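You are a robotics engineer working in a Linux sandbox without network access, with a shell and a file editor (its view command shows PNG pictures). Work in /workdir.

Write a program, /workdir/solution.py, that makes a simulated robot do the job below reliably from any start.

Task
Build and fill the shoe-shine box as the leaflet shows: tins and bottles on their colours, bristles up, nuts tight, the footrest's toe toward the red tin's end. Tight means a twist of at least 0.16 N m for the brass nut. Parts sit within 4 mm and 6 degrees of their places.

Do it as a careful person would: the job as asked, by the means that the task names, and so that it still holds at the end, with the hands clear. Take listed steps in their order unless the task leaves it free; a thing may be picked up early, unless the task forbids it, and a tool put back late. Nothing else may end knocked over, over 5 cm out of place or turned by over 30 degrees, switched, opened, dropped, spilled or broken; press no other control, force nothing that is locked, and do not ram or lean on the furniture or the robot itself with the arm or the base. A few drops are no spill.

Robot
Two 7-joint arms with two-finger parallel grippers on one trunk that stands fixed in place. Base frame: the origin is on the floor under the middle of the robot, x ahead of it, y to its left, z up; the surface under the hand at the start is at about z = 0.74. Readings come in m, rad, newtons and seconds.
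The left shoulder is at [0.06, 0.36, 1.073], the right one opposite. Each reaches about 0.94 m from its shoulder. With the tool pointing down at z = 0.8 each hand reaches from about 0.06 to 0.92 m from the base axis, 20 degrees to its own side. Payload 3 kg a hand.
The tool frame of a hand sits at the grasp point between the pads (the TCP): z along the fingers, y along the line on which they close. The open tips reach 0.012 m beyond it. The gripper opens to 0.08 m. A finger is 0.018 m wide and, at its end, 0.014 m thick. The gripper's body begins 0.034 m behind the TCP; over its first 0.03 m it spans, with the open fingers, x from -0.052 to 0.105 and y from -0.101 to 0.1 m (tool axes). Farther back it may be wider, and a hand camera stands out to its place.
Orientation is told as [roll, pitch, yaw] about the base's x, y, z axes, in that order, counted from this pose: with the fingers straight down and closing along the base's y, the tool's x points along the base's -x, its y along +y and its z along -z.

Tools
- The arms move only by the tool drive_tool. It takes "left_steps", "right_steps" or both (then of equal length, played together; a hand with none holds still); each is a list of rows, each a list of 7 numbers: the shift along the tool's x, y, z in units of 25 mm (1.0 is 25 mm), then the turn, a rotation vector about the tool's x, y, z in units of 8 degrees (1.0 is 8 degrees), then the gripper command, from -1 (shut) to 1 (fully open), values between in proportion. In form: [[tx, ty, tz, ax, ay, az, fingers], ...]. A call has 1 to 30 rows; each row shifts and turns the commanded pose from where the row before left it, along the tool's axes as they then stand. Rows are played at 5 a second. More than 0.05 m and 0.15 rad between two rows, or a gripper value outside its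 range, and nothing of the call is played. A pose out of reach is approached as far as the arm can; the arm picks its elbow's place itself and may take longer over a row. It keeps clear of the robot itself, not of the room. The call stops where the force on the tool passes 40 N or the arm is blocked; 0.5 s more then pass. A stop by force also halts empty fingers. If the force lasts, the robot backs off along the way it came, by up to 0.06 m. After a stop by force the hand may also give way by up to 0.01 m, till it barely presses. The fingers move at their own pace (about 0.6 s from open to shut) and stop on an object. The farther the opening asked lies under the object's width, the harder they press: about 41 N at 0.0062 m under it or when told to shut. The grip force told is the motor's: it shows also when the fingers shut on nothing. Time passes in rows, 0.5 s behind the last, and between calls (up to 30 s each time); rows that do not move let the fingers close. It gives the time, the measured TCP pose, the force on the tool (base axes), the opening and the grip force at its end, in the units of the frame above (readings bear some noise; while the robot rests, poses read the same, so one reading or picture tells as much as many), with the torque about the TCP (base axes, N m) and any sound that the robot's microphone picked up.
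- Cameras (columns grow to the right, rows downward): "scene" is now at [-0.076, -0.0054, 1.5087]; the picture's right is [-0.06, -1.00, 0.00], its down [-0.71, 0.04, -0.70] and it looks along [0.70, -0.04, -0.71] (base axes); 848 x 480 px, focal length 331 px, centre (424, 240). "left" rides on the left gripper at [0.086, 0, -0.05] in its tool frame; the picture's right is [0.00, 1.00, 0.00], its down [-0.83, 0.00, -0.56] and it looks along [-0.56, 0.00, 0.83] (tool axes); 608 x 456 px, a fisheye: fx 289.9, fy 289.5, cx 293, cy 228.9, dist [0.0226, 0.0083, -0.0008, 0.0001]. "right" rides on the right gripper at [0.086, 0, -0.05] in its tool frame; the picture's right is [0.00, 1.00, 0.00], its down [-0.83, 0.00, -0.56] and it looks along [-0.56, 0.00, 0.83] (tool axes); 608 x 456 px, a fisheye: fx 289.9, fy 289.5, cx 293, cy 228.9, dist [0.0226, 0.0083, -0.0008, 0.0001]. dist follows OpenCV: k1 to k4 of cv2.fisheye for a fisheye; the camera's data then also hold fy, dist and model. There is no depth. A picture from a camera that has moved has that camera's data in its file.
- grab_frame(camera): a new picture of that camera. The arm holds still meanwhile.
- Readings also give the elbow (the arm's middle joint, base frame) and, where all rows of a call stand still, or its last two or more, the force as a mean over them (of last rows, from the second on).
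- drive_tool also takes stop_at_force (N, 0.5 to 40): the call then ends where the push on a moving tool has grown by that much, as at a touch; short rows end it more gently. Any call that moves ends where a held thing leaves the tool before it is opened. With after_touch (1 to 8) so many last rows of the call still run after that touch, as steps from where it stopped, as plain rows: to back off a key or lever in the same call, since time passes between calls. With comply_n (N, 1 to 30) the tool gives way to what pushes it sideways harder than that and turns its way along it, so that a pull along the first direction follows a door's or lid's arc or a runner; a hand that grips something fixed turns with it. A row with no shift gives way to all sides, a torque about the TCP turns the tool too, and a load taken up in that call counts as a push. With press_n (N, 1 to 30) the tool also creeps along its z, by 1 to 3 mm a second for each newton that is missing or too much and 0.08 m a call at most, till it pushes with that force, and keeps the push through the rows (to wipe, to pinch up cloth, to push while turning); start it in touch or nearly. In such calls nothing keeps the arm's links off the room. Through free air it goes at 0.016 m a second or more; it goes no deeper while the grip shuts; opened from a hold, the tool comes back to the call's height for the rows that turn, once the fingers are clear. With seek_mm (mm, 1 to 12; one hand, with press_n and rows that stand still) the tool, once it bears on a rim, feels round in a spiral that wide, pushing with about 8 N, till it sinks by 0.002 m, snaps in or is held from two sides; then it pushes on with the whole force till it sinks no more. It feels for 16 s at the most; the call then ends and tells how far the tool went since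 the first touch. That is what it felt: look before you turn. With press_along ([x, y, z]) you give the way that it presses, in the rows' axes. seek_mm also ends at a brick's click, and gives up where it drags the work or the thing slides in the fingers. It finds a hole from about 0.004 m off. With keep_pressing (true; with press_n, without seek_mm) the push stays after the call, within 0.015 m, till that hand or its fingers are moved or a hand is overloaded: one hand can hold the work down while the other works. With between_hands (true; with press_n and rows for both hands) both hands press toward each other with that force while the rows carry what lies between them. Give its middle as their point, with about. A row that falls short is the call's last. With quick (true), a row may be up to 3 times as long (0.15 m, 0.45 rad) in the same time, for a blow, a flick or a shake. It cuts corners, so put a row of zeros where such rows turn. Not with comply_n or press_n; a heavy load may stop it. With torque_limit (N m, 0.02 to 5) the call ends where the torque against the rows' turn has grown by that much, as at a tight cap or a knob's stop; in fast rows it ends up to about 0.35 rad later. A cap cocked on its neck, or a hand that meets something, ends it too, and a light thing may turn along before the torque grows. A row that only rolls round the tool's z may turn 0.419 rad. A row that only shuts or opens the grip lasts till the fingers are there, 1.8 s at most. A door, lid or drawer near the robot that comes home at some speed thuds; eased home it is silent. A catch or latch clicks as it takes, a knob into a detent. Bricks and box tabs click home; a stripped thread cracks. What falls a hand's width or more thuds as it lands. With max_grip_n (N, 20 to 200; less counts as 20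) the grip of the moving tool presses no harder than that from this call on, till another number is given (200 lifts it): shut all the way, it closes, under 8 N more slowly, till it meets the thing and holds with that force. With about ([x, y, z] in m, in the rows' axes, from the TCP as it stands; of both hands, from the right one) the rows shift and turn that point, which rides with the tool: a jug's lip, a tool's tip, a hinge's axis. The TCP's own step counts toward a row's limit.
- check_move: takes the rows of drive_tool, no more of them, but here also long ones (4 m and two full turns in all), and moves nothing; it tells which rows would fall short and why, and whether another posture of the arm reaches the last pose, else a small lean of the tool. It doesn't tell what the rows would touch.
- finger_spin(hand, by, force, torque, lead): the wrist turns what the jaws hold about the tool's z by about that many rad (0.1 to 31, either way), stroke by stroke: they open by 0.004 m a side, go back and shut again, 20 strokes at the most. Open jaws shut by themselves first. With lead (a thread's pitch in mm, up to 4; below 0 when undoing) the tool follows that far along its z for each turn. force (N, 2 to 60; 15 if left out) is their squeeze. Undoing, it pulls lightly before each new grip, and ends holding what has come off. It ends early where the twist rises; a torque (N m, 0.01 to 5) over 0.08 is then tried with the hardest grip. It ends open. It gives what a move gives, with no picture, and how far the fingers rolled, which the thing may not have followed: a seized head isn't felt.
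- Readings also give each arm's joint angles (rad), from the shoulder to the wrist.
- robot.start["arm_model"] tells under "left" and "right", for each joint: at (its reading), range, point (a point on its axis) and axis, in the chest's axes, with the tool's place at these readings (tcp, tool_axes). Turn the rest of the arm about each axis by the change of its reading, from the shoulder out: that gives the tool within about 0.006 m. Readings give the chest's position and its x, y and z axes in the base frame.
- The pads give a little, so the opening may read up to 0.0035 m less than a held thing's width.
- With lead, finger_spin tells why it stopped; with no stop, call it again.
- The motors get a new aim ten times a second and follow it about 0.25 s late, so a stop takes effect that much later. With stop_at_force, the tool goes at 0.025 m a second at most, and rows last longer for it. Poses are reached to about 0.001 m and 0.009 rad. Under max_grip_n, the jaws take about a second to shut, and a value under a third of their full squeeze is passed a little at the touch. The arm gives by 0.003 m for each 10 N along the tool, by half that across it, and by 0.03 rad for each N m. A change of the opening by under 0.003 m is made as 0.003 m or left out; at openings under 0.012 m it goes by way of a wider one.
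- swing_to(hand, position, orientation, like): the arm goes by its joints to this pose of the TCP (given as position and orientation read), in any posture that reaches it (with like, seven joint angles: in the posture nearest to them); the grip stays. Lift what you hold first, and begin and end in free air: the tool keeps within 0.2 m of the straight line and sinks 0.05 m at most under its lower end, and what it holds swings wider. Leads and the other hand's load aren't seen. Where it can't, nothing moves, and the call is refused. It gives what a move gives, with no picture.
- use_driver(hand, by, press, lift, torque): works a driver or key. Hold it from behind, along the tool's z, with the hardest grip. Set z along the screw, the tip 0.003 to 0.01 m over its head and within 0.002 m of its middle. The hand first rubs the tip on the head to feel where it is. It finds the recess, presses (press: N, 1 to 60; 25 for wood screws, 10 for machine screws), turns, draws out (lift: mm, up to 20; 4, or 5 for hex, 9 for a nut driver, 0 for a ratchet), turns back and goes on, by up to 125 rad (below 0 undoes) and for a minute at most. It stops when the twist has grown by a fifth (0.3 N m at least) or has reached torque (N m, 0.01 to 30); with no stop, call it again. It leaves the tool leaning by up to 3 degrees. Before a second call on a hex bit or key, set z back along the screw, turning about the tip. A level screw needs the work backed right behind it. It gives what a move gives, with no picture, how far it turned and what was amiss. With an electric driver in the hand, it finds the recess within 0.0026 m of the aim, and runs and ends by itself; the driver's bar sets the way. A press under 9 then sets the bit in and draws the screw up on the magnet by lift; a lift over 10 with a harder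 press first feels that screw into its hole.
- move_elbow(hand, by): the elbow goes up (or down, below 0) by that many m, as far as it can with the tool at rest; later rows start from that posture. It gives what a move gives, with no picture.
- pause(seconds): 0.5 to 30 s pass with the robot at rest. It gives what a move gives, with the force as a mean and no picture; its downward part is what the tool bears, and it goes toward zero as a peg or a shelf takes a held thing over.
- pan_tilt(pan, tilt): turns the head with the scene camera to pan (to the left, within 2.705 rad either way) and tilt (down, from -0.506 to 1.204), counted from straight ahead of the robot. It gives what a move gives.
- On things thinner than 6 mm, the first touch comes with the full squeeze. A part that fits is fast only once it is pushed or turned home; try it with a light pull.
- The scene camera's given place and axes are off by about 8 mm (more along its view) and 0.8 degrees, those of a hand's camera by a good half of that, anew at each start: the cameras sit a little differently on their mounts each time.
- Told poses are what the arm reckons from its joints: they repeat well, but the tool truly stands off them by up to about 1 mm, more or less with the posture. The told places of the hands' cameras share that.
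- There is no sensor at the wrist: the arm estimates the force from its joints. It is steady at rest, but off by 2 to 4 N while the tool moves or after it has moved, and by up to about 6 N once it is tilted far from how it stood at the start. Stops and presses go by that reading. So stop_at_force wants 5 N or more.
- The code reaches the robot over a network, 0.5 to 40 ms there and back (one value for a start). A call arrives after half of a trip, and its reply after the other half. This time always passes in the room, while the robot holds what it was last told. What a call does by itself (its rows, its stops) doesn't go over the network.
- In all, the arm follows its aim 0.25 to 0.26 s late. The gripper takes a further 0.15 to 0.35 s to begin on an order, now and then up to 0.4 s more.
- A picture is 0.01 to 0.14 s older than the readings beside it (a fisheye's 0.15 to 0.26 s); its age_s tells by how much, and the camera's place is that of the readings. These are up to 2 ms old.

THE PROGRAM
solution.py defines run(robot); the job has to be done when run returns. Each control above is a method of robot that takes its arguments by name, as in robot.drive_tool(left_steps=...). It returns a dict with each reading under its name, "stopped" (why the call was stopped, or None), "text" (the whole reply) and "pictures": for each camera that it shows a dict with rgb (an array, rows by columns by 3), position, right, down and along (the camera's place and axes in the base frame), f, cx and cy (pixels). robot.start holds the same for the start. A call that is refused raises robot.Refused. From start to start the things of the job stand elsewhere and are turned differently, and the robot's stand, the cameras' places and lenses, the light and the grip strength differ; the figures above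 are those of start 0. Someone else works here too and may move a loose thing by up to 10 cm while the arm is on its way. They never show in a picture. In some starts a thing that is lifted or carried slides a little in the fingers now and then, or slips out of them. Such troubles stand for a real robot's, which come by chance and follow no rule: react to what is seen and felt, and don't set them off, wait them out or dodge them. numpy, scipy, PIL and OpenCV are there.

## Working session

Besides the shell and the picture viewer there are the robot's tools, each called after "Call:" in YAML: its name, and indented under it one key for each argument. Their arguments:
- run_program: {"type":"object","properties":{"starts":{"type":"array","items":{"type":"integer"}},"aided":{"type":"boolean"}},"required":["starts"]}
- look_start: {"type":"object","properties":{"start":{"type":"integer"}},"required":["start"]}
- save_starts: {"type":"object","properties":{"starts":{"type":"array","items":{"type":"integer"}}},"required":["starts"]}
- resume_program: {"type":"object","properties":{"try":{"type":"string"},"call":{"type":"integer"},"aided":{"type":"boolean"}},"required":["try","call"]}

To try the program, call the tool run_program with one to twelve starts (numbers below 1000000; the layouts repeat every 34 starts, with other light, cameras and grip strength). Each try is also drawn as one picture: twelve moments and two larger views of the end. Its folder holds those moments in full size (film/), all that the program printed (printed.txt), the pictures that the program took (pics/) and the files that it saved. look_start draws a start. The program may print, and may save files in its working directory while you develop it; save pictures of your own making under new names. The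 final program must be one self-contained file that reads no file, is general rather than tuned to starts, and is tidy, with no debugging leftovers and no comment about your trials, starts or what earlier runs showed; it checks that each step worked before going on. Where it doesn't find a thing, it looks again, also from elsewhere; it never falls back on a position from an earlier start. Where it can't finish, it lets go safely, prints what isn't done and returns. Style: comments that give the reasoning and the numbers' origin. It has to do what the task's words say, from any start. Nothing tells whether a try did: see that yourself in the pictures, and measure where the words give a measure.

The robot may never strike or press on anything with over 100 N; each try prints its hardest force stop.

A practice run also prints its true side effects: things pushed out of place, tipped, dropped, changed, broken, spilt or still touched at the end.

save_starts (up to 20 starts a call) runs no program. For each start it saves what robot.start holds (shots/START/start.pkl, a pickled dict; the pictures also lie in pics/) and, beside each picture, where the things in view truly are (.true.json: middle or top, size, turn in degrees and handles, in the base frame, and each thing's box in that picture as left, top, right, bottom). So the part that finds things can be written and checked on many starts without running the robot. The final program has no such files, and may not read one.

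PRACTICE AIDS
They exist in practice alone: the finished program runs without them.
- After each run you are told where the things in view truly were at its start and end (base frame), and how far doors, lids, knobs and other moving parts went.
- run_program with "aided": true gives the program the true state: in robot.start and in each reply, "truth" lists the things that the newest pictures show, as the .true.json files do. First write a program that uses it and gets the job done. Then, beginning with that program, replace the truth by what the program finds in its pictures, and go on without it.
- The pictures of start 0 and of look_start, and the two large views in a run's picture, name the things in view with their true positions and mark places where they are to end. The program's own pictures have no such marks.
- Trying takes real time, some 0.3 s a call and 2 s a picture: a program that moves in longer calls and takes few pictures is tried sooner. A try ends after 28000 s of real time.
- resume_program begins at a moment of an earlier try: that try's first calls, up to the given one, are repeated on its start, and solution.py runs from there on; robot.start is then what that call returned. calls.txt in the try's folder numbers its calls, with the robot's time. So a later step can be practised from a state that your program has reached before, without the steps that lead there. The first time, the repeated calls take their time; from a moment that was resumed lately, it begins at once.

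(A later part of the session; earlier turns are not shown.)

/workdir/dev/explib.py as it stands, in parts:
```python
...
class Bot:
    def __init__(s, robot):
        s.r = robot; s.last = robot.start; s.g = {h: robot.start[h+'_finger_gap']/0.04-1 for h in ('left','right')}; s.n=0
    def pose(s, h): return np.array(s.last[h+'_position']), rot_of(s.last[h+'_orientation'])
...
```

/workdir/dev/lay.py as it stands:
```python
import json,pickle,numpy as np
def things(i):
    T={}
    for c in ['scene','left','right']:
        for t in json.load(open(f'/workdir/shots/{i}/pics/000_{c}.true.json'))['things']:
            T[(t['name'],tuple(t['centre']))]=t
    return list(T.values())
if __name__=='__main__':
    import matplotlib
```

Call:
run_program:
  starts: [0,2,7,9,10,16,17,18,22,23,24,25]
  aided: true

```text
start 0: the program ran to its end; ended at 54 s after 49 calls; force stops 0; side effects: none; picture: runs/009_start0/film.png
truly, at the start (base frame, m): side board middle [0.54, 0.26, 0.773], turned -90.0 degrees; end board middle [0.66, 0.215, 0.821], turned -90.0 degrees; side board middle [0.59, 0.26, 0.773], turned -90.0 degrees; end board middle [0.745, 0.315, 0.821], turned -90.0 degrees; pale divider middle [0.49, 0.26, 0.768], turned -90.0 degrees; small black polish tin middle [0.565, -0.255, 0.763], turned -90.0 degrees; small brown polish tin middle [0.509, -0.332, 0.763], turned 161.0 degrees; small red polish tin middle [0.566, -0.46, 0.763], turned 140.0 degrees; white lotion bottle middle [0.633, -0.249, 0.791], turned -88.0 degrees; blue lotion bottle middle [0.722, -0.336, 0.791], turned 122.0 degrees; round dauber middle [0.839, -0.297, 0.75], turned 87.0 degrees; buffing brush middle [0.717, -0.429, 0.768], turned -88.0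 degrees; bridge board middle [0.495, -0.04, 0.769], turned -90.0 degrees; cast footrest middle [0.655, -0.382, 0.778], turned -90.0 degrees; brass nut middle [0.496, -0.458, 0.76], turned -52.0 degrees; brass nut middle [0.486, -0.266, 0.76], turned -47.0 degrees
truly, at the end (base frame, m): side board middle [0.54, 0.26, 0.773], turned -90.0 degrees; end board middle [0.66, 0.215, 0.821], turned -90.0 degrees; side board middle [0.59, 0.26, 0.773], turned -90.0 degrees; end board middle [0.745, 0.315, 0.821], turned -90.0 degrees; pale divider middle [0.49, 0.26, 0.768], turned -90.0 degrees; small black polish tin middle [0.565, -0.255, 0.763], turned -90.0 degrees; small brown polish tin middle [0.509, -0.332, 0.763], turned 161.0 degrees; small red polish tin middle [0.566, -0.46, 0.763], turned 140.0 degrees; white lotion bottle middle [0.633, -0.249, 0.791], turned -88.0 degrees; blue lotion bottle middle [0.722, -0.336, 0.791], turned 122.0 degrees; round dauber middle [0.839, -0.297, 0.75], turned 87.0 degrees; buffing brush middle [0.717, -0.429, 0.768], turned -88.0 degrees; bridge board middle [0.495, -0.04, 0.769], turned -90.0 degrees; cast footrest middle [0.655, -0.382, 0.778], turned -90.0 degrees; brass nut middle [0.496, -0.458, 0.76], turned -52.0 degrees; brass nut middle [0.486, -0.266, 0.76], turned -47.0 degrees

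start 2: the program crashed; ended at 0 s after 1 calls; force stops 0; side effects: none; picture: runs/009_start2/film.png
truly, at the start (base frame, m): side board middle [0.64, 0.31, 0.773], turned -90.0 degrees; end board middle [0.76, 0.265, 0.821], turned -90.0 degrees; side board middle [0.69, 0.31, 0.773], turned -90.0 degrees; end board middle [0.845, 0.365, 0.821], turned -90.0 degrees; pale divider middle [0.59, 0.31, 0.768], turned -90.0 degrees; small black polish tin middle [0.623, -0.184, 0.763], turned -19.0 degrees; small brown polish tin middle [0.665, -0.293, 0.763], turned -90.0 degrees; small red polish tin middle [0.698, -0.211, 0.763], turned -179.0 degrees; white lotion bottle middle [0.886, -0.179, 0.791], turned 39.0 degrees; blue lotion bottle middle [0.84, -0.255, 0.791], turned -90.0 degrees; round dauber middle [0.553, -0.477, 0.75], turned 179.0 degrees; buffing brush middle [0.835, -0.41, 0.768], turned 79.0 degrees; bridge board middle [0.595, 0.01, 0.769], turned -90.0 degrees; cast footrest middle [0.755, -0.331, 0.778], turned -90.0 degrees; brass nut middle [0.824, -0.321, 0.76], turned -92.0 degrees; brass nut middle [0.606, -0.42, 0.76], turned -83.0 degrees
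truly, at the end (base frame, m): side board middle [0.64, 0.31, 0.773], turned -90.0 degrees; end board middle [0.76, 0.265, 0.821], turned -90.0 degrees; side board middle [0.69, 0.31, 0.773], turned -90.0 degrees; end board middle [0.845, 0.365, 0.821], turned -90.0 degrees; pale divider middle [0.59, 0.31, 0.768], turned -90.0 degrees; small black polish tin middle [0.623, -0.184, 0.763], turned -19.0 degrees; small brown polish tin middle [0.665, -0.293, 0.763], turned -90.0 degrees; small red polish tin middle [0.698, -0.211, 0.763], turned -179.0 degrees; white lotion bottle middle [0.886, -0.179, 0.791], turned 39.0 degrees; blue lotion bottle middle [0.84, -0.255, 0.791], turned -90.0 degrees; round dauber middle [0.553, -0.477, 0.75], turned 179.0 degrees; buffing brush middle [0.835, -0.41, 0.768], turned 79.0 degrees; bridge board middle [0.595, 0.01, 0.769], turned -90.0 degrees; cast footrest middle [0.755, -0.331, 0.778], turned -90.0 degrees; brass nut middle [0.824, -0.321, 0.76], turned -92.0 degrees; brass nut middle [0.606, -0.42, 0.76], turned -83.0 degrees
Traceback (most recent call last):
  File "solution.py", line 51, in run
    go('left',[0.42,0.42,1.08],down())
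    ~~^^^^^^^^^^^^^^^^^^^^^^^^^^^^^^^^
  File "solution.py", line 50, in go
    b.move(h,p,R); log('   q',b.last[h+'_joint angles'])
    ~~~~~~^^^^^^^
  File "solution.py", line 24, in move
    s.last = s.r.drive_tool(**{h+'_steps': rows[:30]}, **kw)
             ~~~~~~~~~~~~~~^^^^^^^^^^^^^^^^^^^^^^^^^^^^^^^^^
Refused: 1.0025 is not a number from -1 to 1

start 7: the program ran to its end; ended at 54 s after 49 calls; force stops 0; side effects: none; picture: runs/009_start7/film.png
truly, at the start (base frame, m): side board middle [0.54, 0.21, 0.773], turned -90.0 degrees; end board middle [0.66, 0.165, 0.821], turned -90.0 degrees; side board middle [0.59, 0.21, 0.773], turned -90.0 degrees; end board middle [0.745, 0.265, 0.821], turned -90.0 degrees; pale divider middle [0.49, 0.21, 0.768], turned -90.0 degrees; small black polish tin middle [0.565, -0.305, 0.763], turned -90.0 degrees; small brown polish tin middle [0.565, -0.393, 0.763], turned -90.0 degrees; small red polish tin middle [0.565, -0.481, 0.763], turned -90.0 degrees; white lotion bottle middle [0.638, -0.292, 0.791], turned -138.0 degrees; blue lotion bottle middle [0.732, -0.314, 0.791], turned -4.0 degrees; round dauber middle [0.851, -0.422, 0.75], turned 89.0 degrees; buffing brush middle [0.717, -0.479, 0.768], turned -67.0 degrees; bridge board middle [0.495, -0.09, 0.769], turned -90.0 degrees; cast footrest middle [0.62, -0.401, 0.769], turned -94.0 degrees; brass nut middle [0.51, -0.406, 0.76], turned 92.0 degrees; brass nut middle [0.486, -0.51, 0.76], turned 127.0 degrees
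truly, at the end (base frame, m): side board middle [0.54, 0.21, 0.773], turned -90.0 degrees; end board middle [0.66, 0.165, 0.821], turned -90.0 degrees; side board middle [0.59, 0.21, 0.773], turned -90.0 degrees; end board middle [0.745, 0.265, 0.821], turned -90.0 degrees; pale divider middle [0.49, 0.21, 0.768], turned -90.0 degrees; small black polish tin middle [0.565, -0.305, 0.763], turned -90.0 degrees; small brown polish tin middle [0.565, -0.393, 0.763], turned -90.0 degrees; small red polish tin middle [0.565, -0.481, 0.763], turned -90.0 degrees; white lotion bottle middle [0.638, -0.292, 0.791], turned -138.0 degrees; blue lotion bottle middle [0.732, -0.314, 0.791], turned -4.0 degrees; round dauber middle [0.851, -0.422, 0.75], turned 89.0 degrees; buffing brush middle [0.717, -0.479, 0.768], turned -67.0 degrees; bridge board middle [0.495, -0.09, 0.769], turned -90.0 degrees; cast footrest middle [0.62, -0.401, 0.769], turned -94.0 degrees; brass nut middle [0.51, -0.406, 0.76], turned 92.0 degrees; brass nut middle [0.486, -0.51, 0.76], turned 127.0 degrees

start 9: the program crashed; ended at 0 s after 1 calls; force stops 0; side effects: none; picture: runs/009_start9/film.png
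truly, at the start (base frame, m): side board middle [0.54, 0.26, 0.773], turned -90.0 degrees; end board middle [0.66, 0.215, 0.821], turned -90.0 degrees; side board middle [0.59, 0.26, 0.773], turned -90.0 degrees; end board middle [0.745, 0.315, 0.821], turned -90.0 degrees; pale divider middle [0.49, 0.26, 0.768], turned -90.0 degrees; small black polish tin middle [0.641, -0.232, 0.763], turned -82.0 degrees; small brown polish tin middle [0.565, -0.343, 0.763], turned -90.0 degrees; small red polish tin middle [0.549, -0.488, 0.76], turned -85.0 degrees; white lotion bottle middle [0.838, -0.445, 0.754], turned 94.0 degrees; blue lotion bottle middle [0.502, -0.314, 0.791], turned -140.0 degrees; round dauber middle [0.699, -0.24, 0.781], turned 28.0 degrees; buffing brush middle [0.74, -0.415, 0.768], turned -90.0 degrees; bridge board middle [0.495, -0.04, 0.769], turned -90.0 degrees; cast footrest middle [0.655, -0.381, 0.778], turned -90.0 degrees; brass nut middle [0.593, -0.4, 0.76], turned -105.0 degrees; brass nut middle [0.49, -0.44, 0.763], turned -90.0 degrees
truly, at the end (base frame, m): side board middle [0.54, 0.26, 0.773], turned -90.0 degrees; end board middle [0.66, 0.215, 0.821], turned -90.0 degrees; side board middle [0.59, 0.26, 0.773], turned -90.0 degrees; end board middle [0.745, 0.315, 0.821], turned -90.0 degrees; pale divider middle [0.49, 0.26, 0.768], turned -90.0 degrees; small black polish tin middle [0.641, -0.232, 0.763], turned -82.0 degrees; small brown polish tin middle [0.565, -0.343, 0.763], turned -90.0 degrees; small red polish tin middle [0.549, -0.488, 0.76], turned -85.0 degrees; white lotion bottle middle [0.838, -0.445, 0.754], turned 94.0 degrees; blue lotion bottle middle [0.502, -0.314, 0.791], turned -140.0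 degrees; round dauber middle [0.699, -0.24, 0.781], turned 28.0 degrees; buffing brush middle [0.74, -0.415, 0.768], turned -90.0 degrees; bridge board middle [0.495, -0.04, 0.769], turned -90.0 degrees; cast footrest middle [0.655, -0.381, 0.778], turned -90.0 degrees; brass nut middle [0.593, -0.4, 0.76], turned -105.0 degrees; brass nut middle [0.49, -0.44, 0.763], turned -90.0 degrees
Traceback (most recent call last):
  File "solution.py", line 51, in run
    go('left',[0.42,0.42,1.08],down())
    ~~^^^^^^^^^^^^^^^^^^^^^^^^^^^^^^^^
  File "solution.py", line 50, in go
    b.move(h,p,R); log('   q',b.last[h+'_joint angles'])
    ~~~~~~^^^^^^^
  File "solution.py", line 24, in move
    s.last = s.r.drive_tool(**{h+'_steps': rows[:30]}, **kw)
             ~~~~~~~~~~~~~~^^^^^^^^^^^^^^^^^^^^^^^^^^^^^^^^^
Refused: 1.0025 is not a number from -1 to 1

start 10: the program ran to its end; ended at 57 s after 49 calls; force stops 0; side effects: none; picture: runs/009_start10/film.png
truly, at the start (base frame, m): side board middle [0.64, 0.21, 0.773], turned -90.0 degrees; end board middle [0.76, 0.165, 0.821], turned -90.0 degrees; side board middle [0.69, 0.21, 0.773], turned -90.0 degrees; end board middle [0.845, 0.265, 0.821], turned -90.0 degrees; pale divider middle [0.59, 0.21, 0.768], turned -90.0 degrees; small black polish tin middle [0.832, -0.297, 0.763], turned -129.0 degrees; small brown polish tin middle [0.588, -0.368, 0.763], turned 4.0 degrees; small red polish tin middle [0.677, -0.408, 0.763], turned 77.0 degrees; white lotion bottle middle [0.937, -0.517, 0.754], turned -90.0 degrees; blue lotion bottle middle [0.656, -0.516, 0.791], turned -43.0 degrees; round dauber middle [0.886, -0.457, 0.781], turned -77.0 degrees; buffing brush middle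 [0.84, -0.465, 0.768], turned -90.0 degrees; bridge board middle [0.595, -0.09, 0.769], turned -90.0 degrees; cast footrest middle [0.755, -0.431, 0.778], turned -90.0 degrees; brass nut middle [0.717, -0.312, 0.76], turned -94.0 degrees; brass nut middle [0.59, -0.49, 0.763], turned -90.0 degrees
truly, at the end (base frame, m): side board middle [0.64, 0.21, 0.773], turned -90.0 degrees; end board middle [0.76, 0.165, 0.821], turned -90.0 degrees; side board middle [0.69, 0.21, 0.773], turned -90.0 degrees; end board middle [0.845, 0.265, 0.821], turned -90.0 degrees; pale divider middle [0.59, 0.21, 0.768], turned -90.0 degrees; small black polish tin middle [0.832, -0.297, 0.763], turned -129.0 degrees; small brown polish tin middle [0.588, -0.368, 0.763], turned 4.0 degrees; small red polish tin middle [0.677, -0.408, 0.763], turned 77.0 degrees; white lotion bottle middle [0.937, -0.517, 0.754], turned -90.0 degrees; blue lotion bottle middle [0.656, -0.516, 0.791], turned -43.0 degrees; round dauber middle [0.886, -0.457, 0.781], turned -77.0 degrees; buffing brush middle [0.84, -0.465, 0.768], turned -90.0 degrees; bridge board middle [0.595, -0.09, 0.769], turned -90.0 degrees; cast footrest middle [0.755, -0.431, 0.778], turned -90.0 degrees; brass nut middle [0.717, -0.312, 0.76], turned -94.0 degrees; brass nut middle [0.59, -0.49, 0.763], turned -90.0 degrees

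start 16: the program crashed; ended at 0 s after 1 calls; force stops 0; side effects: none; picture: runs/009_start16/film.png
truly, at the start (base frame, m): side board middle [0.54, 0.16, 0.773], turned -90.0 degrees; end board middle [0.66, 0.115, 0.821], turned -90.0 degrees; side board middle [0.59, 0.16, 0.773], turned -90.0 degrees; end board middle [0.745, 0.215, 0.821], turned -90.0 degrees; pale divider middle [0.49, 0.16, 0.768], turned -90.0 degrees; small black polish tin middle [0.468, -0.339, 0.763], turned -164.0 degrees; small brown polish tin middle [0.571, -0.396, 0.763], turned -47.0 degrees; small red polish tin middle [0.565, -0.531, 0.763], turned -90.0 degrees; white lotion bottle middle [0.827, -0.307, 0.774], turned 64.0 degrees; blue lotion bottle middle [0.72, -0.429, 0.791], turned -8.0 degrees; round dauber middle [0.465, -0.508, 0.781], turned -171.0 degrees; buffing brush middle [0.74, -0.515, 0.768], turned -90.0 degrees; bridge board middle [0.495, -0.14, 0.769], turned -90.0 degrees; cast footrest middle [0.651, -0.559, 0.767], turned 84.0 degrees; brass nut middle [0.509, -0.465, 0.76], turned -66.0 degrees; brass nut middle [0.513, -0.556, 0.76], turned -179.0 degrees
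truly, at the end (base frame, m): side board middle [0.54, 0.16, 0.773], turned -90.0 degrees; end board middle [0.66, 0.115, 0.821], turned -90.0 degrees; side board middle [0.59, 0.16, 0.773], turned -90.0 degrees; end board middle [0.745, 0.215, 0.821], turned -90.0 degrees; pale divider middle [0.49, 0.16, 0.768], turned -90.0 degrees; small black polish tin middle [0.468, -0.339, 0.763], turned -164.0 degrees; small brown polish tin middle [0.571, -0.396, 0.763], turned -47.0 degrees; small red polish tin middle [0.565, -0.531, 0.763], turned -90.0 degrees; white lotion bottle middle [0.827, -0.307, 0.774], turned 64.0 degrees; blue lotion bottle middle [0.72, -0.429, 0.791], turned -8.0 degrees; round dauber middle [0.465, -0.508, 0.781], turned -171.0 degrees; buffing brush middle [0.74, -0.515, 0.768], turned -90.0 degrees; bridge board middle [0.495, -0.14, 0.769], turned -90.0 degrees; cast footrest middle [0.651, -0.559, 0.767], turned 84.0 degrees; brass nut middle [0.509, -0.465, 0.76], turned -66.0 degrees; brass nut middle [0.513, -0.556, 0.76], turned -179.0 degrees
Traceback (most recent call last):
  File "solution.py", line 51, in run
    go('left',[0.42,0.42,1.08],down())
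    ~~^^^^^^^^^^^^^^^^^^^^^^^^^^^^^^^^
  File "solution.py", line 50, in go
    b.move(h,p,R); log('   q',b.last[h+'_joint angles'])
    ~~~~~~^^^^^^^
  File "solution.py", line 24, in move
    s.last = s.r.drive_tool(**{h+'_steps': rows[:30]}, **kw)
             ~~~~~~~~~~~~~~^^^^^^^^^^^^^^^^^^^^^^^^^^^^^^^^^
Refused: 1.0025 is not a number from -1 to 1

start 17: the program ran to its end; ended at 56 s after 49 calls; force stops 0; side effects: none; picture: runs/009_start17/film.png
truly, at the start (base frame, m): side board middle [0.54, 0.21, 0.773], turned -90.0 degrees; end board middle [0.66, 0.165, 0.821], turned -90.0 degrees; side board middle [0.59, 0.21, 0.773], turned -90.0 degrees; end board middle [0.745, 0.265, 0.821], turned -90.0 degrees; pale divider middle [0.49, 0.21, 0.768], turned -90.0 degrees; small black polish tin middle [0.565, -0.305, 0.763], turned -90.0 degrees; small brown polish tin middle [0.565, -0.393, 0.763], turned -90.0 degrees; small red polish tin middle [0.561, -0.462, 0.763], turned -91.0 degrees; white lotion bottle middle [0.74, -0.295, 0.791], turned -90.0 degrees; blue lotion bottle middle [0.746, -0.371, 0.791], turned 48.0 degrees; round dauber middle [0.776, -0.253, 0.781], turned -25.0 degrees; buffing brush middle [0.751, -0.507, 0.768], turned -97.0 degrees; bridge board middle [0.495, -0.09, 0.769], turned -90.0 degrees; cast footrest middle [0.621, -0.521, 0.766], turned -84.0 degrees; brass nut middle [0.489, -0.392, 0.76], turned -118.0 degrees; brass nut middle [0.725, -0.43, 0.76], turned -163.0 degrees
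truly, at the end (base frame, m): side board middle [0.54, 0.21, 0.773], turned -90.0 degrees; end board middle [0.66, 0.165, 0.821], turned -90.0 degrees; side board middle [0.59, 0.21, 0.773], turned -90.0 degrees; end board middle [0.745, 0.265, 0.821], turned -90.0 degrees; pale divider middle [0.49, 0.21, 0.768], turned -90.0 degrees; small black polish tin middle [0.565, -0.305, 0.763], turned -90.0 degrees; small brown polish tin middle [0.565, -0.393, 0.763], turned -90.0 degrees; small red polish tin middle [0.561, -0.462, 0.763], turned -91.0 degrees; white lotion bottle middle [0.74, -0.295, 0.791], turned -90.0 degrees; blue lotion bottle middle [0.746, -0.371, 0.791], turned 48.0 degrees; round dauber middle [0.776, -0.253, 0.781], turned -25.0 degrees; buffing brush middle [0.751, -0.507, 0.768], turned -97.0 degrees; bridge board middle [0.495, -0.09, 0.769], turned -90.0 degrees; cast footrest middle [0.621, -0.521, 0.766], turned -84.0 degrees; brass nut middle [0.489, -0.392, 0.76], turned -118.0 degrees; brass nut middle [0.725, -0.43, 0.76], turned -163.0 degrees

start 18: the program ran to its end; ended at 60 s after 49 calls; force stops 0; side effects: none; picture: runs/009_start18/film.png
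truly, at the start (base frame, m): side board middle [0.64, 0.21, 0.773], turned -90.0 degrees; end board middle [0.76, 0.165, 0.821], turned -90.0 degrees; side board middle [0.69, 0.21, 0.773], turned -90.0 degrees; end board middle [0.845, 0.265, 0.821], turned -90.0 degrees; pale divider middle [0.59, 0.21, 0.768], turned -90.0 degrees; small black polish tin middle [0.572, -0.281, 0.763], turned 57.0 degrees; small brown polish tin middle [0.683, -0.401, 0.763], turned -110.0 degrees; small red polish tin middle [0.67, -0.513, 0.763], turned -48.0 degrees; white lotion bottle middle [0.924, -0.305, 0.776], turned -88.0 degrees; blue lotion bottle middle [0.84, -0.355, 0.791], turned -90.0 degrees; round dauber middle [0.664, -0.261, 0.781], turned 81.0 degrees; buffing brush middle [0.849, -0.517, 0.768], turned -142.0 degrees; bridge board middle [0.595, -0.09, 0.769], turned -90.0 degrees; cast footrest middle [0.755, -0.431, 0.778], turned -90.0 degrees; brass nut middle [0.59, -0.435, 0.763], turned -90.0 degrees; brass nut middle [0.59, -0.49, 0.763], turned -90.0 degrees
truly, at the end (base frame, m): side board middle [0.64, 0.21, 0.773], turned -90.0 degrees; end board middle [0.76, 0.165, 0.821], turned -90.0 degrees; side board middle [0.69, 0.21, 0.773], turned -90.0 degrees; end board middle [0.845, 0.265, 0.821], turned -90.0 degrees; pale divider middle [0.59, 0.21, 0.768], turned -90.0 degrees; small black polish tin middle [0.572, -0.281, 0.763], turned 57.0 degrees; small brown polish tin middle [0.683, -0.401, 0.763], turned -110.0 degrees; small red polish tin middle [0.67, -0.513, 0.763], turned -48.0 degrees; white lotion bottle middle [0.924, -0.305, 0.776], turned -88.0 degrees; blue lotion bottle middle [0.84, -0.355, 0.791], turned -90.0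 degrees; round dauber middle [0.664, -0.261, 0.781], turned 81.0 degrees; buffing brush middle [0.849, -0.517, 0.768], turned -142.0 degrees; bridge board middle [0.595, -0.09, 0.769], turned -90.0 degrees; cast footrest middle [0.755, -0.431, 0.778], turned -90.0 degrees; brass nut middle [0.59, -0.435, 0.763], turned -90.0 degrees; brass nut middle [0.59, -0.49, 0.763], turned -90.0 degrees

start 22: the program crashed; ended at 0 s after 1 calls; force stops 0; side effects: none; picture: runs/009_start22/film.png
truly, at the start (base frame, m): side board middle [0.64, 0.31, 0.773], turned -90.0 degrees; end board middle [0.76, 0.265, 0.821], turned -90.0 degrees; side board middle [0.69, 0.31, 0.773], turned -90.0 degrees; end board middle [0.845, 0.365, 0.821], turned -90.0 degrees; pale divider middle [0.59, 0.31, 0.768], turned -90.0 degrees; small black polish tin middle [0.867, -0.315, 0.763], turned 173.0 degrees; small brown polish tin middle [0.846, -0.396, 0.763], turned 50.0 degrees; small red polish tin middle [0.588, -0.26, 0.763], turned -100.0 degrees; white lotion bottle middle [0.772, -0.483, 0.754], turned 178.0 degrees; blue lotion bottle middle [0.821, -0.236, 0.791], turned 137.0 degrees; round dauber middle [0.709, -0.185, 0.781], turned -1.0 degrees; buffing brush middle [0.661, -0.44, 0.766], turned -153.0 degrees; bridge board middle [0.595, 0.01, 0.769], turned -90.0 degrees; cast footrest middle [0.755, -0.332, 0.778], turned -90.0 degrees; brass nut middle [0.667, -0.223, 0.76], turned 145.0 degrees; brass nut middle [0.667, -0.354, 0.76], turned 13.0 degrees
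truly, at the end (base frame, m): side board middle [0.64, 0.31, 0.773], turned -90.0 degrees; end board middle [0.76, 0.265, 0.821], turned -90.0 degrees; side board middle [0.69, 0.31, 0.773], turned -90.0 degrees; end board middle [0.845, 0.365, 0.821], turned -90.0 degrees; pale divider middle [0.59, 0.31, 0.768], turned -90.0 degrees; small black polish tin middle [0.867, -0.315, 0.763], turned 173.0 degrees; small brown polish tin middle [0.846, -0.396, 0.763], turned 50.0 degrees; small red polish tin middle [0.588, -0.26, 0.763], turned -100.0 degrees; white lotion bottle middle [0.772, -0.483, 0.754], turned 178.0 degrees; blue lotion bottle middle [0.821, -0.236, 0.791], turned 137.0 degrees; round dauber middle [0.709, -0.185, 0.781], turned -1.0 degrees; buffing brush middle [0.661, -0.44, 0.766], turned -153.0 degrees; bridge board middle [0.595, 0.01, 0.769], turned -90.0 degrees; cast footrest middle [0.755, -0.332, 0.778], turned -90.0 degrees; brass nut middle [0.667, -0.223, 0.76], turned 145.0 degrees; brass nut middle [0.667, -0.354, 0.76], turned 13.0 degrees
Traceback (most recent call last):
  File "solution.py", line 51, in run
    go('left',[0.42,0.42,1.08],down())
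    ~~^^^^^^^^^^^^^^^^^^^^^^^^^^^^^^^^
  File "solution.py", line 50, in go
    b.move(h,p,R); log('   q',b.last[h+'_joint angles'])
    ~~~~~~^^^^^^^
  File "solution.py", line 24, in move
    s.last = s.r.drive_tool(**{h+'_steps': rows[:30]}, **kw)
             ~~~~~~~~~~~~~~^^^^^^^^^^^^^^^^^^^^^^^^^^^^^^^^^
Refused: 1.0025 is not a number from -1 to 1

start 23: the program ran to its end; ended at 54 s after 49 calls; force stops 0; side effects: none; picture: runs/009_start23/film.png
truly, at the start (base frame, m): side board middle [0.59, 0.26, 0.773], turned -90.0 degrees; end board middle [0.71, 0.215, 0.821], turned -90.0 degrees; side board middle [0.64, 0.26, 0.773], turned -90.0 degrees; end board middle [0.795, 0.315, 0.821], turned -90.0 degrees; pale divider middle [0.54, 0.26, 0.768], turned -90.0 degrees; small black polish tin middle [0.547, -0.225, 0.763], turned -83.0 degrees; small brown polish tin middle [0.615, -0.343, 0.763], turned -90.0 degrees; small red polish tin middle [0.627, -0.421, 0.763], turned 43.0 degrees; white lotion bottle middle [0.761, -0.217, 0.791], turned -111.0 degrees; blue lotion bottle middle [0.784, -0.345, 0.791], turned -178.0 degrees; round dauber middle [0.687, -0.529, 0.75], turned 178.0 degrees; buffing brush middle [0.79, -0.415, 0.768], turned -90.0 degrees; bridge board middle [0.545, -0.04, 0.769], turned -90.0 degrees; cast footrest middle [0.705, -0.382, 0.778], turned -90.0 degrees; brass nut middle [0.538, -0.285, 0.76], turned -28.0 degrees; brass nut middle [0.55, -0.374, 0.761], turned 19.0 degrees
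truly, at the end (base frame, m): side board middle [0.59, 0.26, 0.773], turned -90.0 degrees; end board middle [0.71, 0.215, 0.821], turned -90.0 degrees; side board middle [0.64, 0.26, 0.773], turned -90.0 degrees; end board middle [0.795, 0.315, 0.821], turned -90.0 degrees; pale divider middle [0.54, 0.26, 0.768], turned -90.0 degrees; small black polish tin middle [0.547, -0.225, 0.763], turned -83.0 degrees; small brown polish tin middle [0.615, -0.343, 0.763], turned -90.0 degrees; small red polish tin middle [0.627, -0.421, 0.763], turned 43.0 degrees; white lotion bottle middle [0.761, -0.217, 0.791], turned -111.0 degrees; blue lotion bottle middle [0.784, -0.345, 0.791], turned -178.0 degrees; round dauber middle [0.687, -0.529, 0.75], turned 178.0 degrees; buffing brush middle [0.79, -0.415, 0.768], turned -90.0 degrees; bridge board middle [0.545, -0.04, 0.769], turned -90.0 degrees; cast footrest middle [0.705, -0.382, 0.778], turned -90.0 degrees; brass nut middle [0.538, -0.285, 0.76], turned -28.0 degrees; brass nut middle [0.55, -0.374, 0.761], turned 19.0 degrees

start 24: the program ran to its end; ended at 58 s after 49 calls; force stops 0; side effects: none; picture: runs/009_start24/film.png
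truly, at the start (base frame, m): side board middle [0.54, 0.21, 0.773], turned -90.0 degrees; end board middle [0.66, 0.165, 0.821], turned -90.0 degrees; side board middle [0.59, 0.21, 0.773], turned -90.0 degrees; end board middle [0.745, 0.265, 0.821], turned -90.0 degrees; pale divider middle [0.49, 0.21, 0.768], turned -90.0 degrees; small black polish tin middle [0.44, -0.333, 0.76], turned -93.0 degrees; small brown polish tin middle [0.565, -0.393, 0.763], turned -90.0 degrees; small red polish tin middle [0.554, -0.527, 0.763], turned 175.0 degrees; white lotion bottle middle [0.564, -0.275, 0.791], turned 16.0 degrees; blue lotion bottle middle [0.729, -0.39, 0.791], turned 101.0 degrees; round dauber middle [0.66, -0.295, 0.781], turned -90.0 degrees; buffing brush middle [0.746, -0.509, 0.768], turned -43.0 degrees; bridge board middle [0.495, -0.09, 0.769], turned -90.0 degrees; cast footrest middle [0.655, -0.431, 0.778], turned -90.0 degrees; brass nut middle [0.504, -0.347, 0.76], turned -173.0 degrees; brass nut middle [0.515, -0.46, 0.76], turned -36.0 degrees
truly, at the end (base frame, m): side board middle [0.54, 0.21, 0.773], turned -90.0 degrees; end board middle [0.66, 0.165, 0.821], turned -90.0 degrees; side board middle [0.59, 0.21, 0.773], turned -90.0 degrees; end board middle [0.745, 0.265, 0.821], turned -90.0 degrees; pale divider middle [0.49, 0.21, 0.768], turned -90.0 degrees; small black polish tin middle [0.44, -0.333, 0.76], turned -93.0 degrees; small brown polish tin middle [0.565, -0.393, 0.763], turned -90.0 degrees; small red polish tin middle [0.554, -0.527, 0.763], turned 175.0 degrees; white lotion bottle middle [0.564, -0.275, 0.791], turned 16.0 degrees; blue lotion bottle middle [0.729, -0.39, 0.791], turned 101.0 degrees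; round dauber middle [0.66, -0.295, 0.781], turned -90.0 degrees; buffing brush middle [0.746, -0.509, 0.768], turned -43.0 degrees; bridge board middle [0.495, -0.09, 0.769], turned -90.0 degrees; cast footrest middle [0.655, -0.431, 0.778], turned -90.0 degrees; brass nut middle [0.504, -0.347, 0.76], turned -173.0 degrees; brass nut middle [0.515, -0.46, 0.76], turned -36.0 degrees

start 25: the program ran to its end; ended at 60 s after 49 calls; force stops 0; side effects: none; picture: runs/009_start25/film.png
truly, at the start (base frame, m): side board middle [0.54, 0.31, 0.773], turned -90.0 degrees; end board middle [0.66, 0.265, 0.821], turned -90.0 degrees; side board middle [0.59, 0.31, 0.773], turned -90.0 degrees; end board middle [0.745, 0.365, 0.821], turned -90.0 degrees; pale divider middle [0.49, 0.31, 0.768], turned -90.0 degrees; small black polish tin middle [0.46, -0.253, 0.763], turned 70.0 degrees; small brown polish tin middle [0.556, -0.312, 0.763], turned 7.0 degrees; small red polish tin middle [0.569, -0.426, 0.763], turned 162.0 degrees; white lotion bottle middle [0.735, -0.478, 0.754], turned -1.0 degrees; blue lotion bottle middle [0.575, -0.222, 0.791], turned 38.0 degrees; round dauber middle [0.441, -0.437, 0.769], turned 166.0 degrees; buffing brush middle [0.74, -0.365, 0.768], turned -90.0 degrees; bridge board middle [0.495, 0.01, 0.769], turned -90.0 degrees; cast footrest middle [0.655, -0.331, 0.778], turned -90.0 degrees; brass nut middle [0.49, -0.335, 0.763], turned -90.0 degrees; brass nut middle [0.741, -0.213, 0.76], turned 83.0 degrees
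truly, at the end (base frame, m): side board middle [0.54, 0.31, 0.773], turned -90.0 degrees; end board middle [0.66, 0.265, 0.821], turned -90.0 degrees; side board middle [0.59, 0.31, 0.773], turned -90.0 degrees; end board middle [0.745, 0.365, 0.821], turned -90.0 degrees; pale divider middle [0.49, 0.31, 0.768], turned -90.0 degrees; small black polish tin middle [0.46, -0.253, 0.763], turned 70.0 degrees; small brown polish tin middle [0.556, -0.312, 0.763], turned 7.0 degrees; small red polish tin middle [0.569, -0.426, 0.763], turned 162.0 degrees; white lotion bottle middle [0.735, -0.478, 0.754], turned -1.0 degrees; blue lotion bottle middle [0.575, -0.222, 0.791], turned 38.0 degrees; round dauber middle [0.441, -0.437, 0.769], turned 166.0 degrees; buffing brush middle [0.74, -0.365, 0.768], turned -90.0 degrees; bridge board middle [0.495, 0.01, 0.769], turned -90.0 degrees; cast footrest middle [0.655, -0.331, 0.778], turned -90.0 degrees; brass nut middle [0.49, -0.335, 0.763], turned -90.0 degrees; brass nut middle [0.741, -0.213, 0.76], turned 83.0 degrees
```

```bash
cd /workdir; sed -i "s|robot.start\[h+'_finger_gap'\]/0.04-1|min(1,robot.start[h+'_finger_gap']/0.04-1)|" dev/explib.py; cat dev/explib.py dev/e5.py > solution.py
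```

```text
(no output)
```

Call:
run_program:
  starts: [2,9,16,22,30,33]
  aided: true

```text
start 2: the program ran to its end; ended at 55 s after 49 calls; force stops 0; side effects: none; picture: runs/010_start2/film.png
truly, at the start (base frame, m): side board middle [0.64, 0.31, 0.773], turned -90.0 degrees; end board middle [0.76, 0.265, 0.821], turned -90.0 degrees; side board middle [0.69, 0.31, 0.773], turned -90.0 degrees; end board middle [0.845, 0.365, 0.821], turned -90.0 degrees; pale divider middle [0.59, 0.31, 0.768], turned -90.0 degrees; small black polish tin middle [0.623, -0.184, 0.763], turned -19.0 degrees; small brown polish tin middle [0.665, -0.293, 0.763], turned -90.0 degrees; small red polish tin middle [0.698, -0.211, 0.763], turned -179.0 degrees; white lotion bottle middle [0.886, -0.179, 0.791], turned 39.0 degrees; blue lotion bottle middle [0.84, -0.255, 0.791], turned -90.0 degrees; round dauber middle [0.553, -0.477, 0.75], turned 179.0 degrees; buffing brush middle [0.835, -0.41, 0.768], turned 79.0 degrees; bridge board middle [0.595, 0.01, 0.769], turned -90.0 degrees; cast footrest middle [0.755, -0.331, 0.778], turned -90.0 degrees; brass nut middle [0.824, -0.321, 0.76], turned -92.0 degrees; brass nut middle [0.606, -0.42, 0.76], turned -83.0 degrees
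truly, at the end (base frame, m): side board middle [0.64, 0.31, 0.773], turned -90.0 degrees; end board middle [0.76, 0.265, 0.821], turned -90.0 degrees; side board middle [0.69, 0.31, 0.773], turned -90.0 degrees; end board middle [0.845, 0.365, 0.821], turned -90.0 degrees; pale divider middle [0.59, 0.31, 0.768], turned -90.0 degrees; small black polish tin middle [0.623, -0.184, 0.763], turned -19.0 degrees; small brown polish tin middle [0.665, -0.293, 0.763], turned -90.0 degrees; small red polish tin middle [0.698, -0.211, 0.763], turned -179.0 degrees; white lotion bottle middle [0.886, -0.179, 0.791], turned 39.0 degrees; blue lotion bottle middle [0.84, -0.255, 0.791], turned -90.0 degrees; round dauber middle [0.553, -0.477, 0.75], turned 179.0 degrees; buffing brush middle [0.835, -0.41, 0.768], turned 79.0 degrees; bridge board middle [0.595, 0.01, 0.769], turned -90.0 degrees; cast footrest middle [0.755, -0.331, 0.778], turned -90.0 degrees; brass nut middle [0.824, -0.321, 0.76], turned -92.0 degrees; brass nut middle [0.606, -0.42, 0.76], turned -83.0 degrees

start 9: the program ran to its end; ended at 58 s after 49 calls; force stops 0; side effects: none; picture: runs/010_start9/film.png
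truly, at the start (base frame, m): side board middle [0.54, 0.26, 0.773], turned -90.0 degrees; end board middle [0.66, 0.215, 0.821], turned -90.0 degrees; side board middle [0.59, 0.26, 0.773], turned -90.0 degrees; end board middle [0.745, 0.315, 0.821], turned -90.0 degrees; pale divider middle [0.49, 0.26, 0.768], turned -90.0 degrees; small black polish tin middle [0.641, -0.232, 0.763], turned -82.0 degrees; small brown polish tin middle [0.565, -0.343, 0.763], turned -90.0 degrees; small red polish tin middle [0.549, -0.488, 0.76], turned -85.0 degrees; white lotion bottle middle [0.838, -0.445, 0.754], turned 94.0 degrees; blue lotion bottle middle [0.502, -0.314, 0.791], turned -140.0 degrees; round dauber middle [0.699, -0.24, 0.781], turned 28.0 degrees; buffing brush middle [0.74, -0.415, 0.768], turned -90.0 degrees; bridge board middle [0.495, -0.04, 0.769], turned -90.0 degrees; cast footrest middle [0.655, -0.381, 0.778], turned -90.0 degrees; brass nut middle [0.593, -0.4, 0.76], turned -105.0 degrees; brass nut middle [0.49, -0.44, 0.763], turned -90.0 degrees
truly, at the end (base frame, m): side board middle [0.54, 0.26, 0.773], turned -90.0 degrees; end board middle [0.66, 0.215, 0.821], turned -90.0 degrees; side board middle [0.59, 0.26, 0.773], turned -90.0 degrees; end board middle [0.745, 0.315, 0.821], turned -90.0 degrees; pale divider middle [0.49, 0.26, 0.768], turned -90.0 degrees; small black polish tin middle [0.641, -0.232, 0.763], turned -82.0 degrees; small brown polish tin middle [0.565, -0.343, 0.763], turned -90.0 degrees; small red polish tin middle [0.549, -0.488, 0.76], turned -85.0 degrees; white lotion bottle middle [0.838, -0.445, 0.754], turned 94.0 degrees; blue lotion bottle middle [0.502, -0.314, 0.791], turned -140.0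 degrees; round dauber middle [0.699, -0.24, 0.781], turned 28.0 degrees; buffing brush middle [0.74, -0.415, 0.768], turned -90.0 degrees; bridge board middle [0.495, -0.04, 0.769], turned -90.0 degrees; cast footrest middle [0.655, -0.381, 0.778], turned -90.0 degrees; brass nut middle [0.593, -0.4, 0.76], turned -105.0 degrees; brass nut middle [0.49, -0.44, 0.763], turned -90.0 degrees

start 16: the program ran to its end; ended at 56 s after 49 calls; force stops 0; side effects: none; picture: runs/010_start16/film.png
truly, at the start (base frame, m): side board middle [0.54, 0.16, 0.773], turned -90.0 degrees; end board middle [0.66, 0.115, 0.821], turned -90.0 degrees; side board middle [0.59, 0.16, 0.773], turned -90.0 degrees; end board middle [0.745, 0.215, 0.821], turned -90.0 degrees; pale divider middle [0.49, 0.16, 0.768], turned -90.0 degrees; small black polish tin middle [0.468, -0.339, 0.763], turned -164.0 degrees; small brown polish tin middle [0.571, -0.396, 0.763], turned -47.0 degrees; small red polish tin middle [0.565, -0.531, 0.763], turned -90.0 degrees; white lotion bottle middle [0.827, -0.307, 0.774], turned 64.0 degrees; blue lotion bottle middle [0.72, -0.429, 0.791], turned -8.0 degrees; round dauber middle [0.465, -0.508, 0.781], turned -171.0 degrees; buffing brush middle [0.74, -0.515, 0.768], turned -90.0 degrees; bridge board middle [0.495, -0.14, 0.769], turned -90.0 degrees; cast footrest middle [0.651, -0.559, 0.767], turned 84.0 degrees; brass nut middle [0.509, -0.465, 0.76], turned -66.0 degrees; brass nut middle [0.513, -0.556, 0.76], turned -179.0 degrees
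truly, at the end (base frame, m): side board middle [0.54, 0.16, 0.773], turned -90.0 degrees; end board middle [0.66, 0.115, 0.821], turned -90.0 degrees; side board middle [0.59, 0.16, 0.773], turned -90.0 degrees; end board middle [0.745, 0.215, 0.821], turned -90.0 degrees; pale divider middle [0.49, 0.16, 0.768], turned -90.0 degrees; small black polish tin middle [0.468, -0.339, 0.763], turned -164.0 degrees; small brown polish tin middle [0.571, -0.396, 0.763], turned -47.0 degrees; small red polish tin middle [0.565, -0.531, 0.763], turned -90.0 degrees; white lotion bottle middle [0.827, -0.307, 0.774], turned 64.0 degrees; blue lotion bottle middle [0.72, -0.429, 0.791], turned -8.0 degrees; round dauber middle [0.465, -0.508, 0.781], turned -171.0 degrees; buffing brush middle [0.74, -0.515, 0.768], turned -90.0 degrees; bridge board middle [0.495, -0.14, 0.769], turned -90.0 degrees; cast footrest middle [0.651, -0.559, 0.767], turned 84.0 degrees; brass nut middle [0.509, -0.465, 0.76], turned -66.0 degrees; brass nut middle [0.513, -0.556, 0.76], turned -179.0 degrees

start 22: the program ran to its end; ended at 57 s after 49 calls; force stops 0; side effects: none; picture: runs/010_start22/film.png
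truly, at the start (base frame, m): side board middle [0.64, 0.31, 0.773], turned -90.0 degrees; end board middle [0.76, 0.265, 0.821], turned -90.0 degrees; side board middle [0.69, 0.31, 0.773], turned -90.0 degrees; end board middle [0.845, 0.365, 0.821], turned -90.0 degrees; pale divider middle [0.59, 0.31, 0.768], turned -90.0 degrees; small black polish tin middle [0.867, -0.315, 0.763], turned 173.0 degrees; small brown polish tin middle [0.846, -0.396, 0.763], turned 50.0 degrees; small red polish tin middle [0.588, -0.26, 0.763], turned -100.0 degrees; white lotion bottle middle [0.772, -0.483, 0.754], turned 178.0 degrees; blue lotion bottle middle [0.821, -0.236, 0.791], turned 137.0 degrees; round dauber middle [0.709, -0.185, 0.781], turned -1.0 degrees; buffing brush middle [0.661, -0.44, 0.766], turned -153.0 degrees; bridge board middle [0.595, 0.01, 0.769], turned -90.0 degrees; cast footrest middle [0.755, -0.332, 0.778], turned -90.0 degrees; brass nut middle [0.667, -0.223, 0.76], turned 145.0 degrees; brass nut middle [0.667, -0.354, 0.76], turned 13.0 degrees
truly, at the end (base frame, m): side board middle [0.64, 0.31, 0.773], turned -90.0 degrees; end board middle [0.76, 0.265, 0.821], turned -90.0 degrees; side board middle [0.69, 0.31, 0.773], turned -90.0 degrees; end board middle [0.845, 0.365, 0.821], turned -90.0 degrees; pale divider middle [0.59, 0.31, 0.768], turned -90.0 degrees; small black polish tin middle [0.867, -0.315, 0.763], turned 173.0 degrees; small brown polish tin middle [0.846, -0.396, 0.763], turned 50.0 degrees; small red polish tin middle [0.588, -0.26, 0.763], turned -100.0 degrees; white lotion bottle middle [0.772, -0.483, 0.754], turned 178.0 degrees; blue lotion bottle middle [0.821, -0.236, 0.791], turned 137.0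 degrees; round dauber middle [0.709, -0.185, 0.781], turned -1.0 degrees; buffing brush middle [0.661, -0.44, 0.766], turned -153.0 degrees; bridge board middle [0.595, 0.01, 0.769], turned -90.0 degrees; cast footrest middle [0.755, -0.332, 0.778], turned -90.0 degrees; brass nut middle [0.667, -0.223, 0.76], turned 145.0 degrees; brass nut middle [0.667, -0.354, 0.76], turned 13.0 degrees

start 30: the program ran to its end; ended at 60 s after 49 calls; force stops 0; side effects: none; picture: runs/010_start30/film.png
truly, at the start (base frame, m): side board middle [0.54, 0.26, 0.773], turned -90.0 degrees; end board middle [0.66, 0.215, 0.821], turned -90.0 degrees; side board middle [0.59, 0.26, 0.773], turned -90.0 degrees; end board middle [0.745, 0.315, 0.821], turned -90.0 degrees; pale divider middle [0.49, 0.26, 0.768], turned -90.0 degrees; small black polish tin middle [0.51, -0.232, 0.763], turned -57.0 degrees; small brown polish tin middle [0.565, -0.343, 0.763], turned -90.0 degrees; small red polish tin middle [0.565, -0.431, 0.763], turned -90.0 degrees; white lotion bottle middle [0.631, -0.53, 0.754], turned 180.0 degrees; blue lotion bottle middle [0.746, -0.352, 0.791], turned 6.0 degrees; round dauber middle [0.847, -0.267, 0.75], turned 118.0 degrees; buffing brush middle [0.739, -0.456, 0.768], turned 142.0 degrees; bridge board middle [0.495, -0.04, 0.769], turned -90.0 degrees; cast footrest middle [0.655, -0.382, 0.778], turned -90.0 degrees; brass nut middle [0.5, -0.349, 0.76], turned 156.0 degrees; brass nut middle [0.499, -0.302, 0.76], turned 107.0 degrees
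truly, at the end (base frame, m): side board middle [0.54, 0.26, 0.773], turned -90.0 degrees; end board middle [0.66, 0.215, 0.821], turned -90.0 degrees; side board middle [0.59, 0.26, 0.773], turned -90.0 degrees; end board middle [0.745, 0.315, 0.821], turned -90.0 degrees; pale divider middle [0.49, 0.26, 0.768], turned -90.0 degrees; small black polish tin middle [0.51, -0.232, 0.763], turned -57.0 degrees; small brown polish tin middle [0.565, -0.343, 0.763], turned -90.0 degrees; small red polish tin middle [0.565, -0.431, 0.763], turned -90.0 degrees; white lotion bottle middle [0.631, -0.53, 0.754], turned 180.0 degrees; blue lotion bottle middle [0.746, -0.352, 0.791], turned 6.0 degrees; round dauber middle [0.847, -0.267, 0.75], turned 118.0 degrees; buffing brush middle [0.739, -0.456, 0.768], turned 142.0 degrees; bridge board middle [0.495, -0.04, 0.769], turned -90.0 degrees; cast footrest middle [0.655, -0.382, 0.778], turned -90.0 degrees; brass nut middle [0.5, -0.349, 0.76], turned 156.0 degrees; brass nut middle [0.499, -0.302, 0.76], turned 107.0 degrees

start 33: the program ran to its end; ended at 60 s after 49 calls; force stops 0; side effects: none; picture: runs/010_start33/film.png
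truly, at the start (base frame, m): side board middle [0.64, 0.21, 0.773], turned -90.0 degrees; end board middle [0.76, 0.165, 0.821], turned -90.0 degrees; side board middle [0.69, 0.21, 0.773], turned -90.0 degrees; end board middle [0.845, 0.265, 0.821], turned -90.0 degrees; pale divider middle [0.59, 0.21, 0.768], turned -90.0 degrees; small black polish tin middle [0.648, -0.305, 0.763], turned -120.0 degrees; small brown polish tin middle [0.665, -0.393, 0.763], turned -90.0 degrees; small red polish tin middle [0.678, -0.51, 0.763], turned -76.0 degrees; white lotion bottle middle [0.939, -0.4, 0.754], turned 92.0 degrees; blue lotion bottle middle [0.84, -0.355, 0.791], turned -90.0 degrees; round dauber middle [0.883, -0.277, 0.781], turned 56.0 degrees; buffing brush middle [0.846, -0.489, 0.768], turned 84.0 degrees; bridge board middle [0.595, -0.09, 0.769], turned -90.0 degrees; cast footrest middle [0.755, -0.431, 0.778], turned -90.0 degrees; brass nut middle [0.606, -0.368, 0.76], turned -5.0 degrees; brass nut middle [0.59, -0.49, 0.763], turned -90.0 degrees
truly, at the end (base frame, m): side board middle [0.64, 0.21, 0.773], turned -90.0 degrees; end board middle [0.76, 0.165, 0.821], turned -90.0 degrees; side board middle [0.69, 0.21, 0.773], turned -90.0 degrees; end board middle [0.845, 0.265, 0.821], turned -90.0 degrees; pale divider middle [0.59, 0.21, 0.768], turned -90.0 degrees; small black polish tin middle [0.648, -0.305, 0.763], turned -120.0 degrees; small brown polish tin middle [0.665, -0.393, 0.763], turned -90.0 degrees; small red polish tin middle [0.678, -0.51, 0.763], turned -76.0 degrees; white lotion bottle middle [0.939, -0.4, 0.754], turned 92.0 degrees; blue lotion bottle middle [0.84, -0.355, 0.791], turned -90.0 degrees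; round dauber middle [0.883, -0.277, 0.781], turned 56.0 degrees; buffing brush middle [0.846, -0.489, 0.768], turned 84.0 degrees; bridge board middle [0.595, -0.09, 0.769], turned -90.0 degrees; cast footrest middle [0.755, -0.431, 0.778], turned -90.0 degrees; brass nut middle [0.606, -0.368, 0.76], turned -5.0 degrees; brass nut middle [0.59, -0.49, 0.763], turned -90.0 degrees
```

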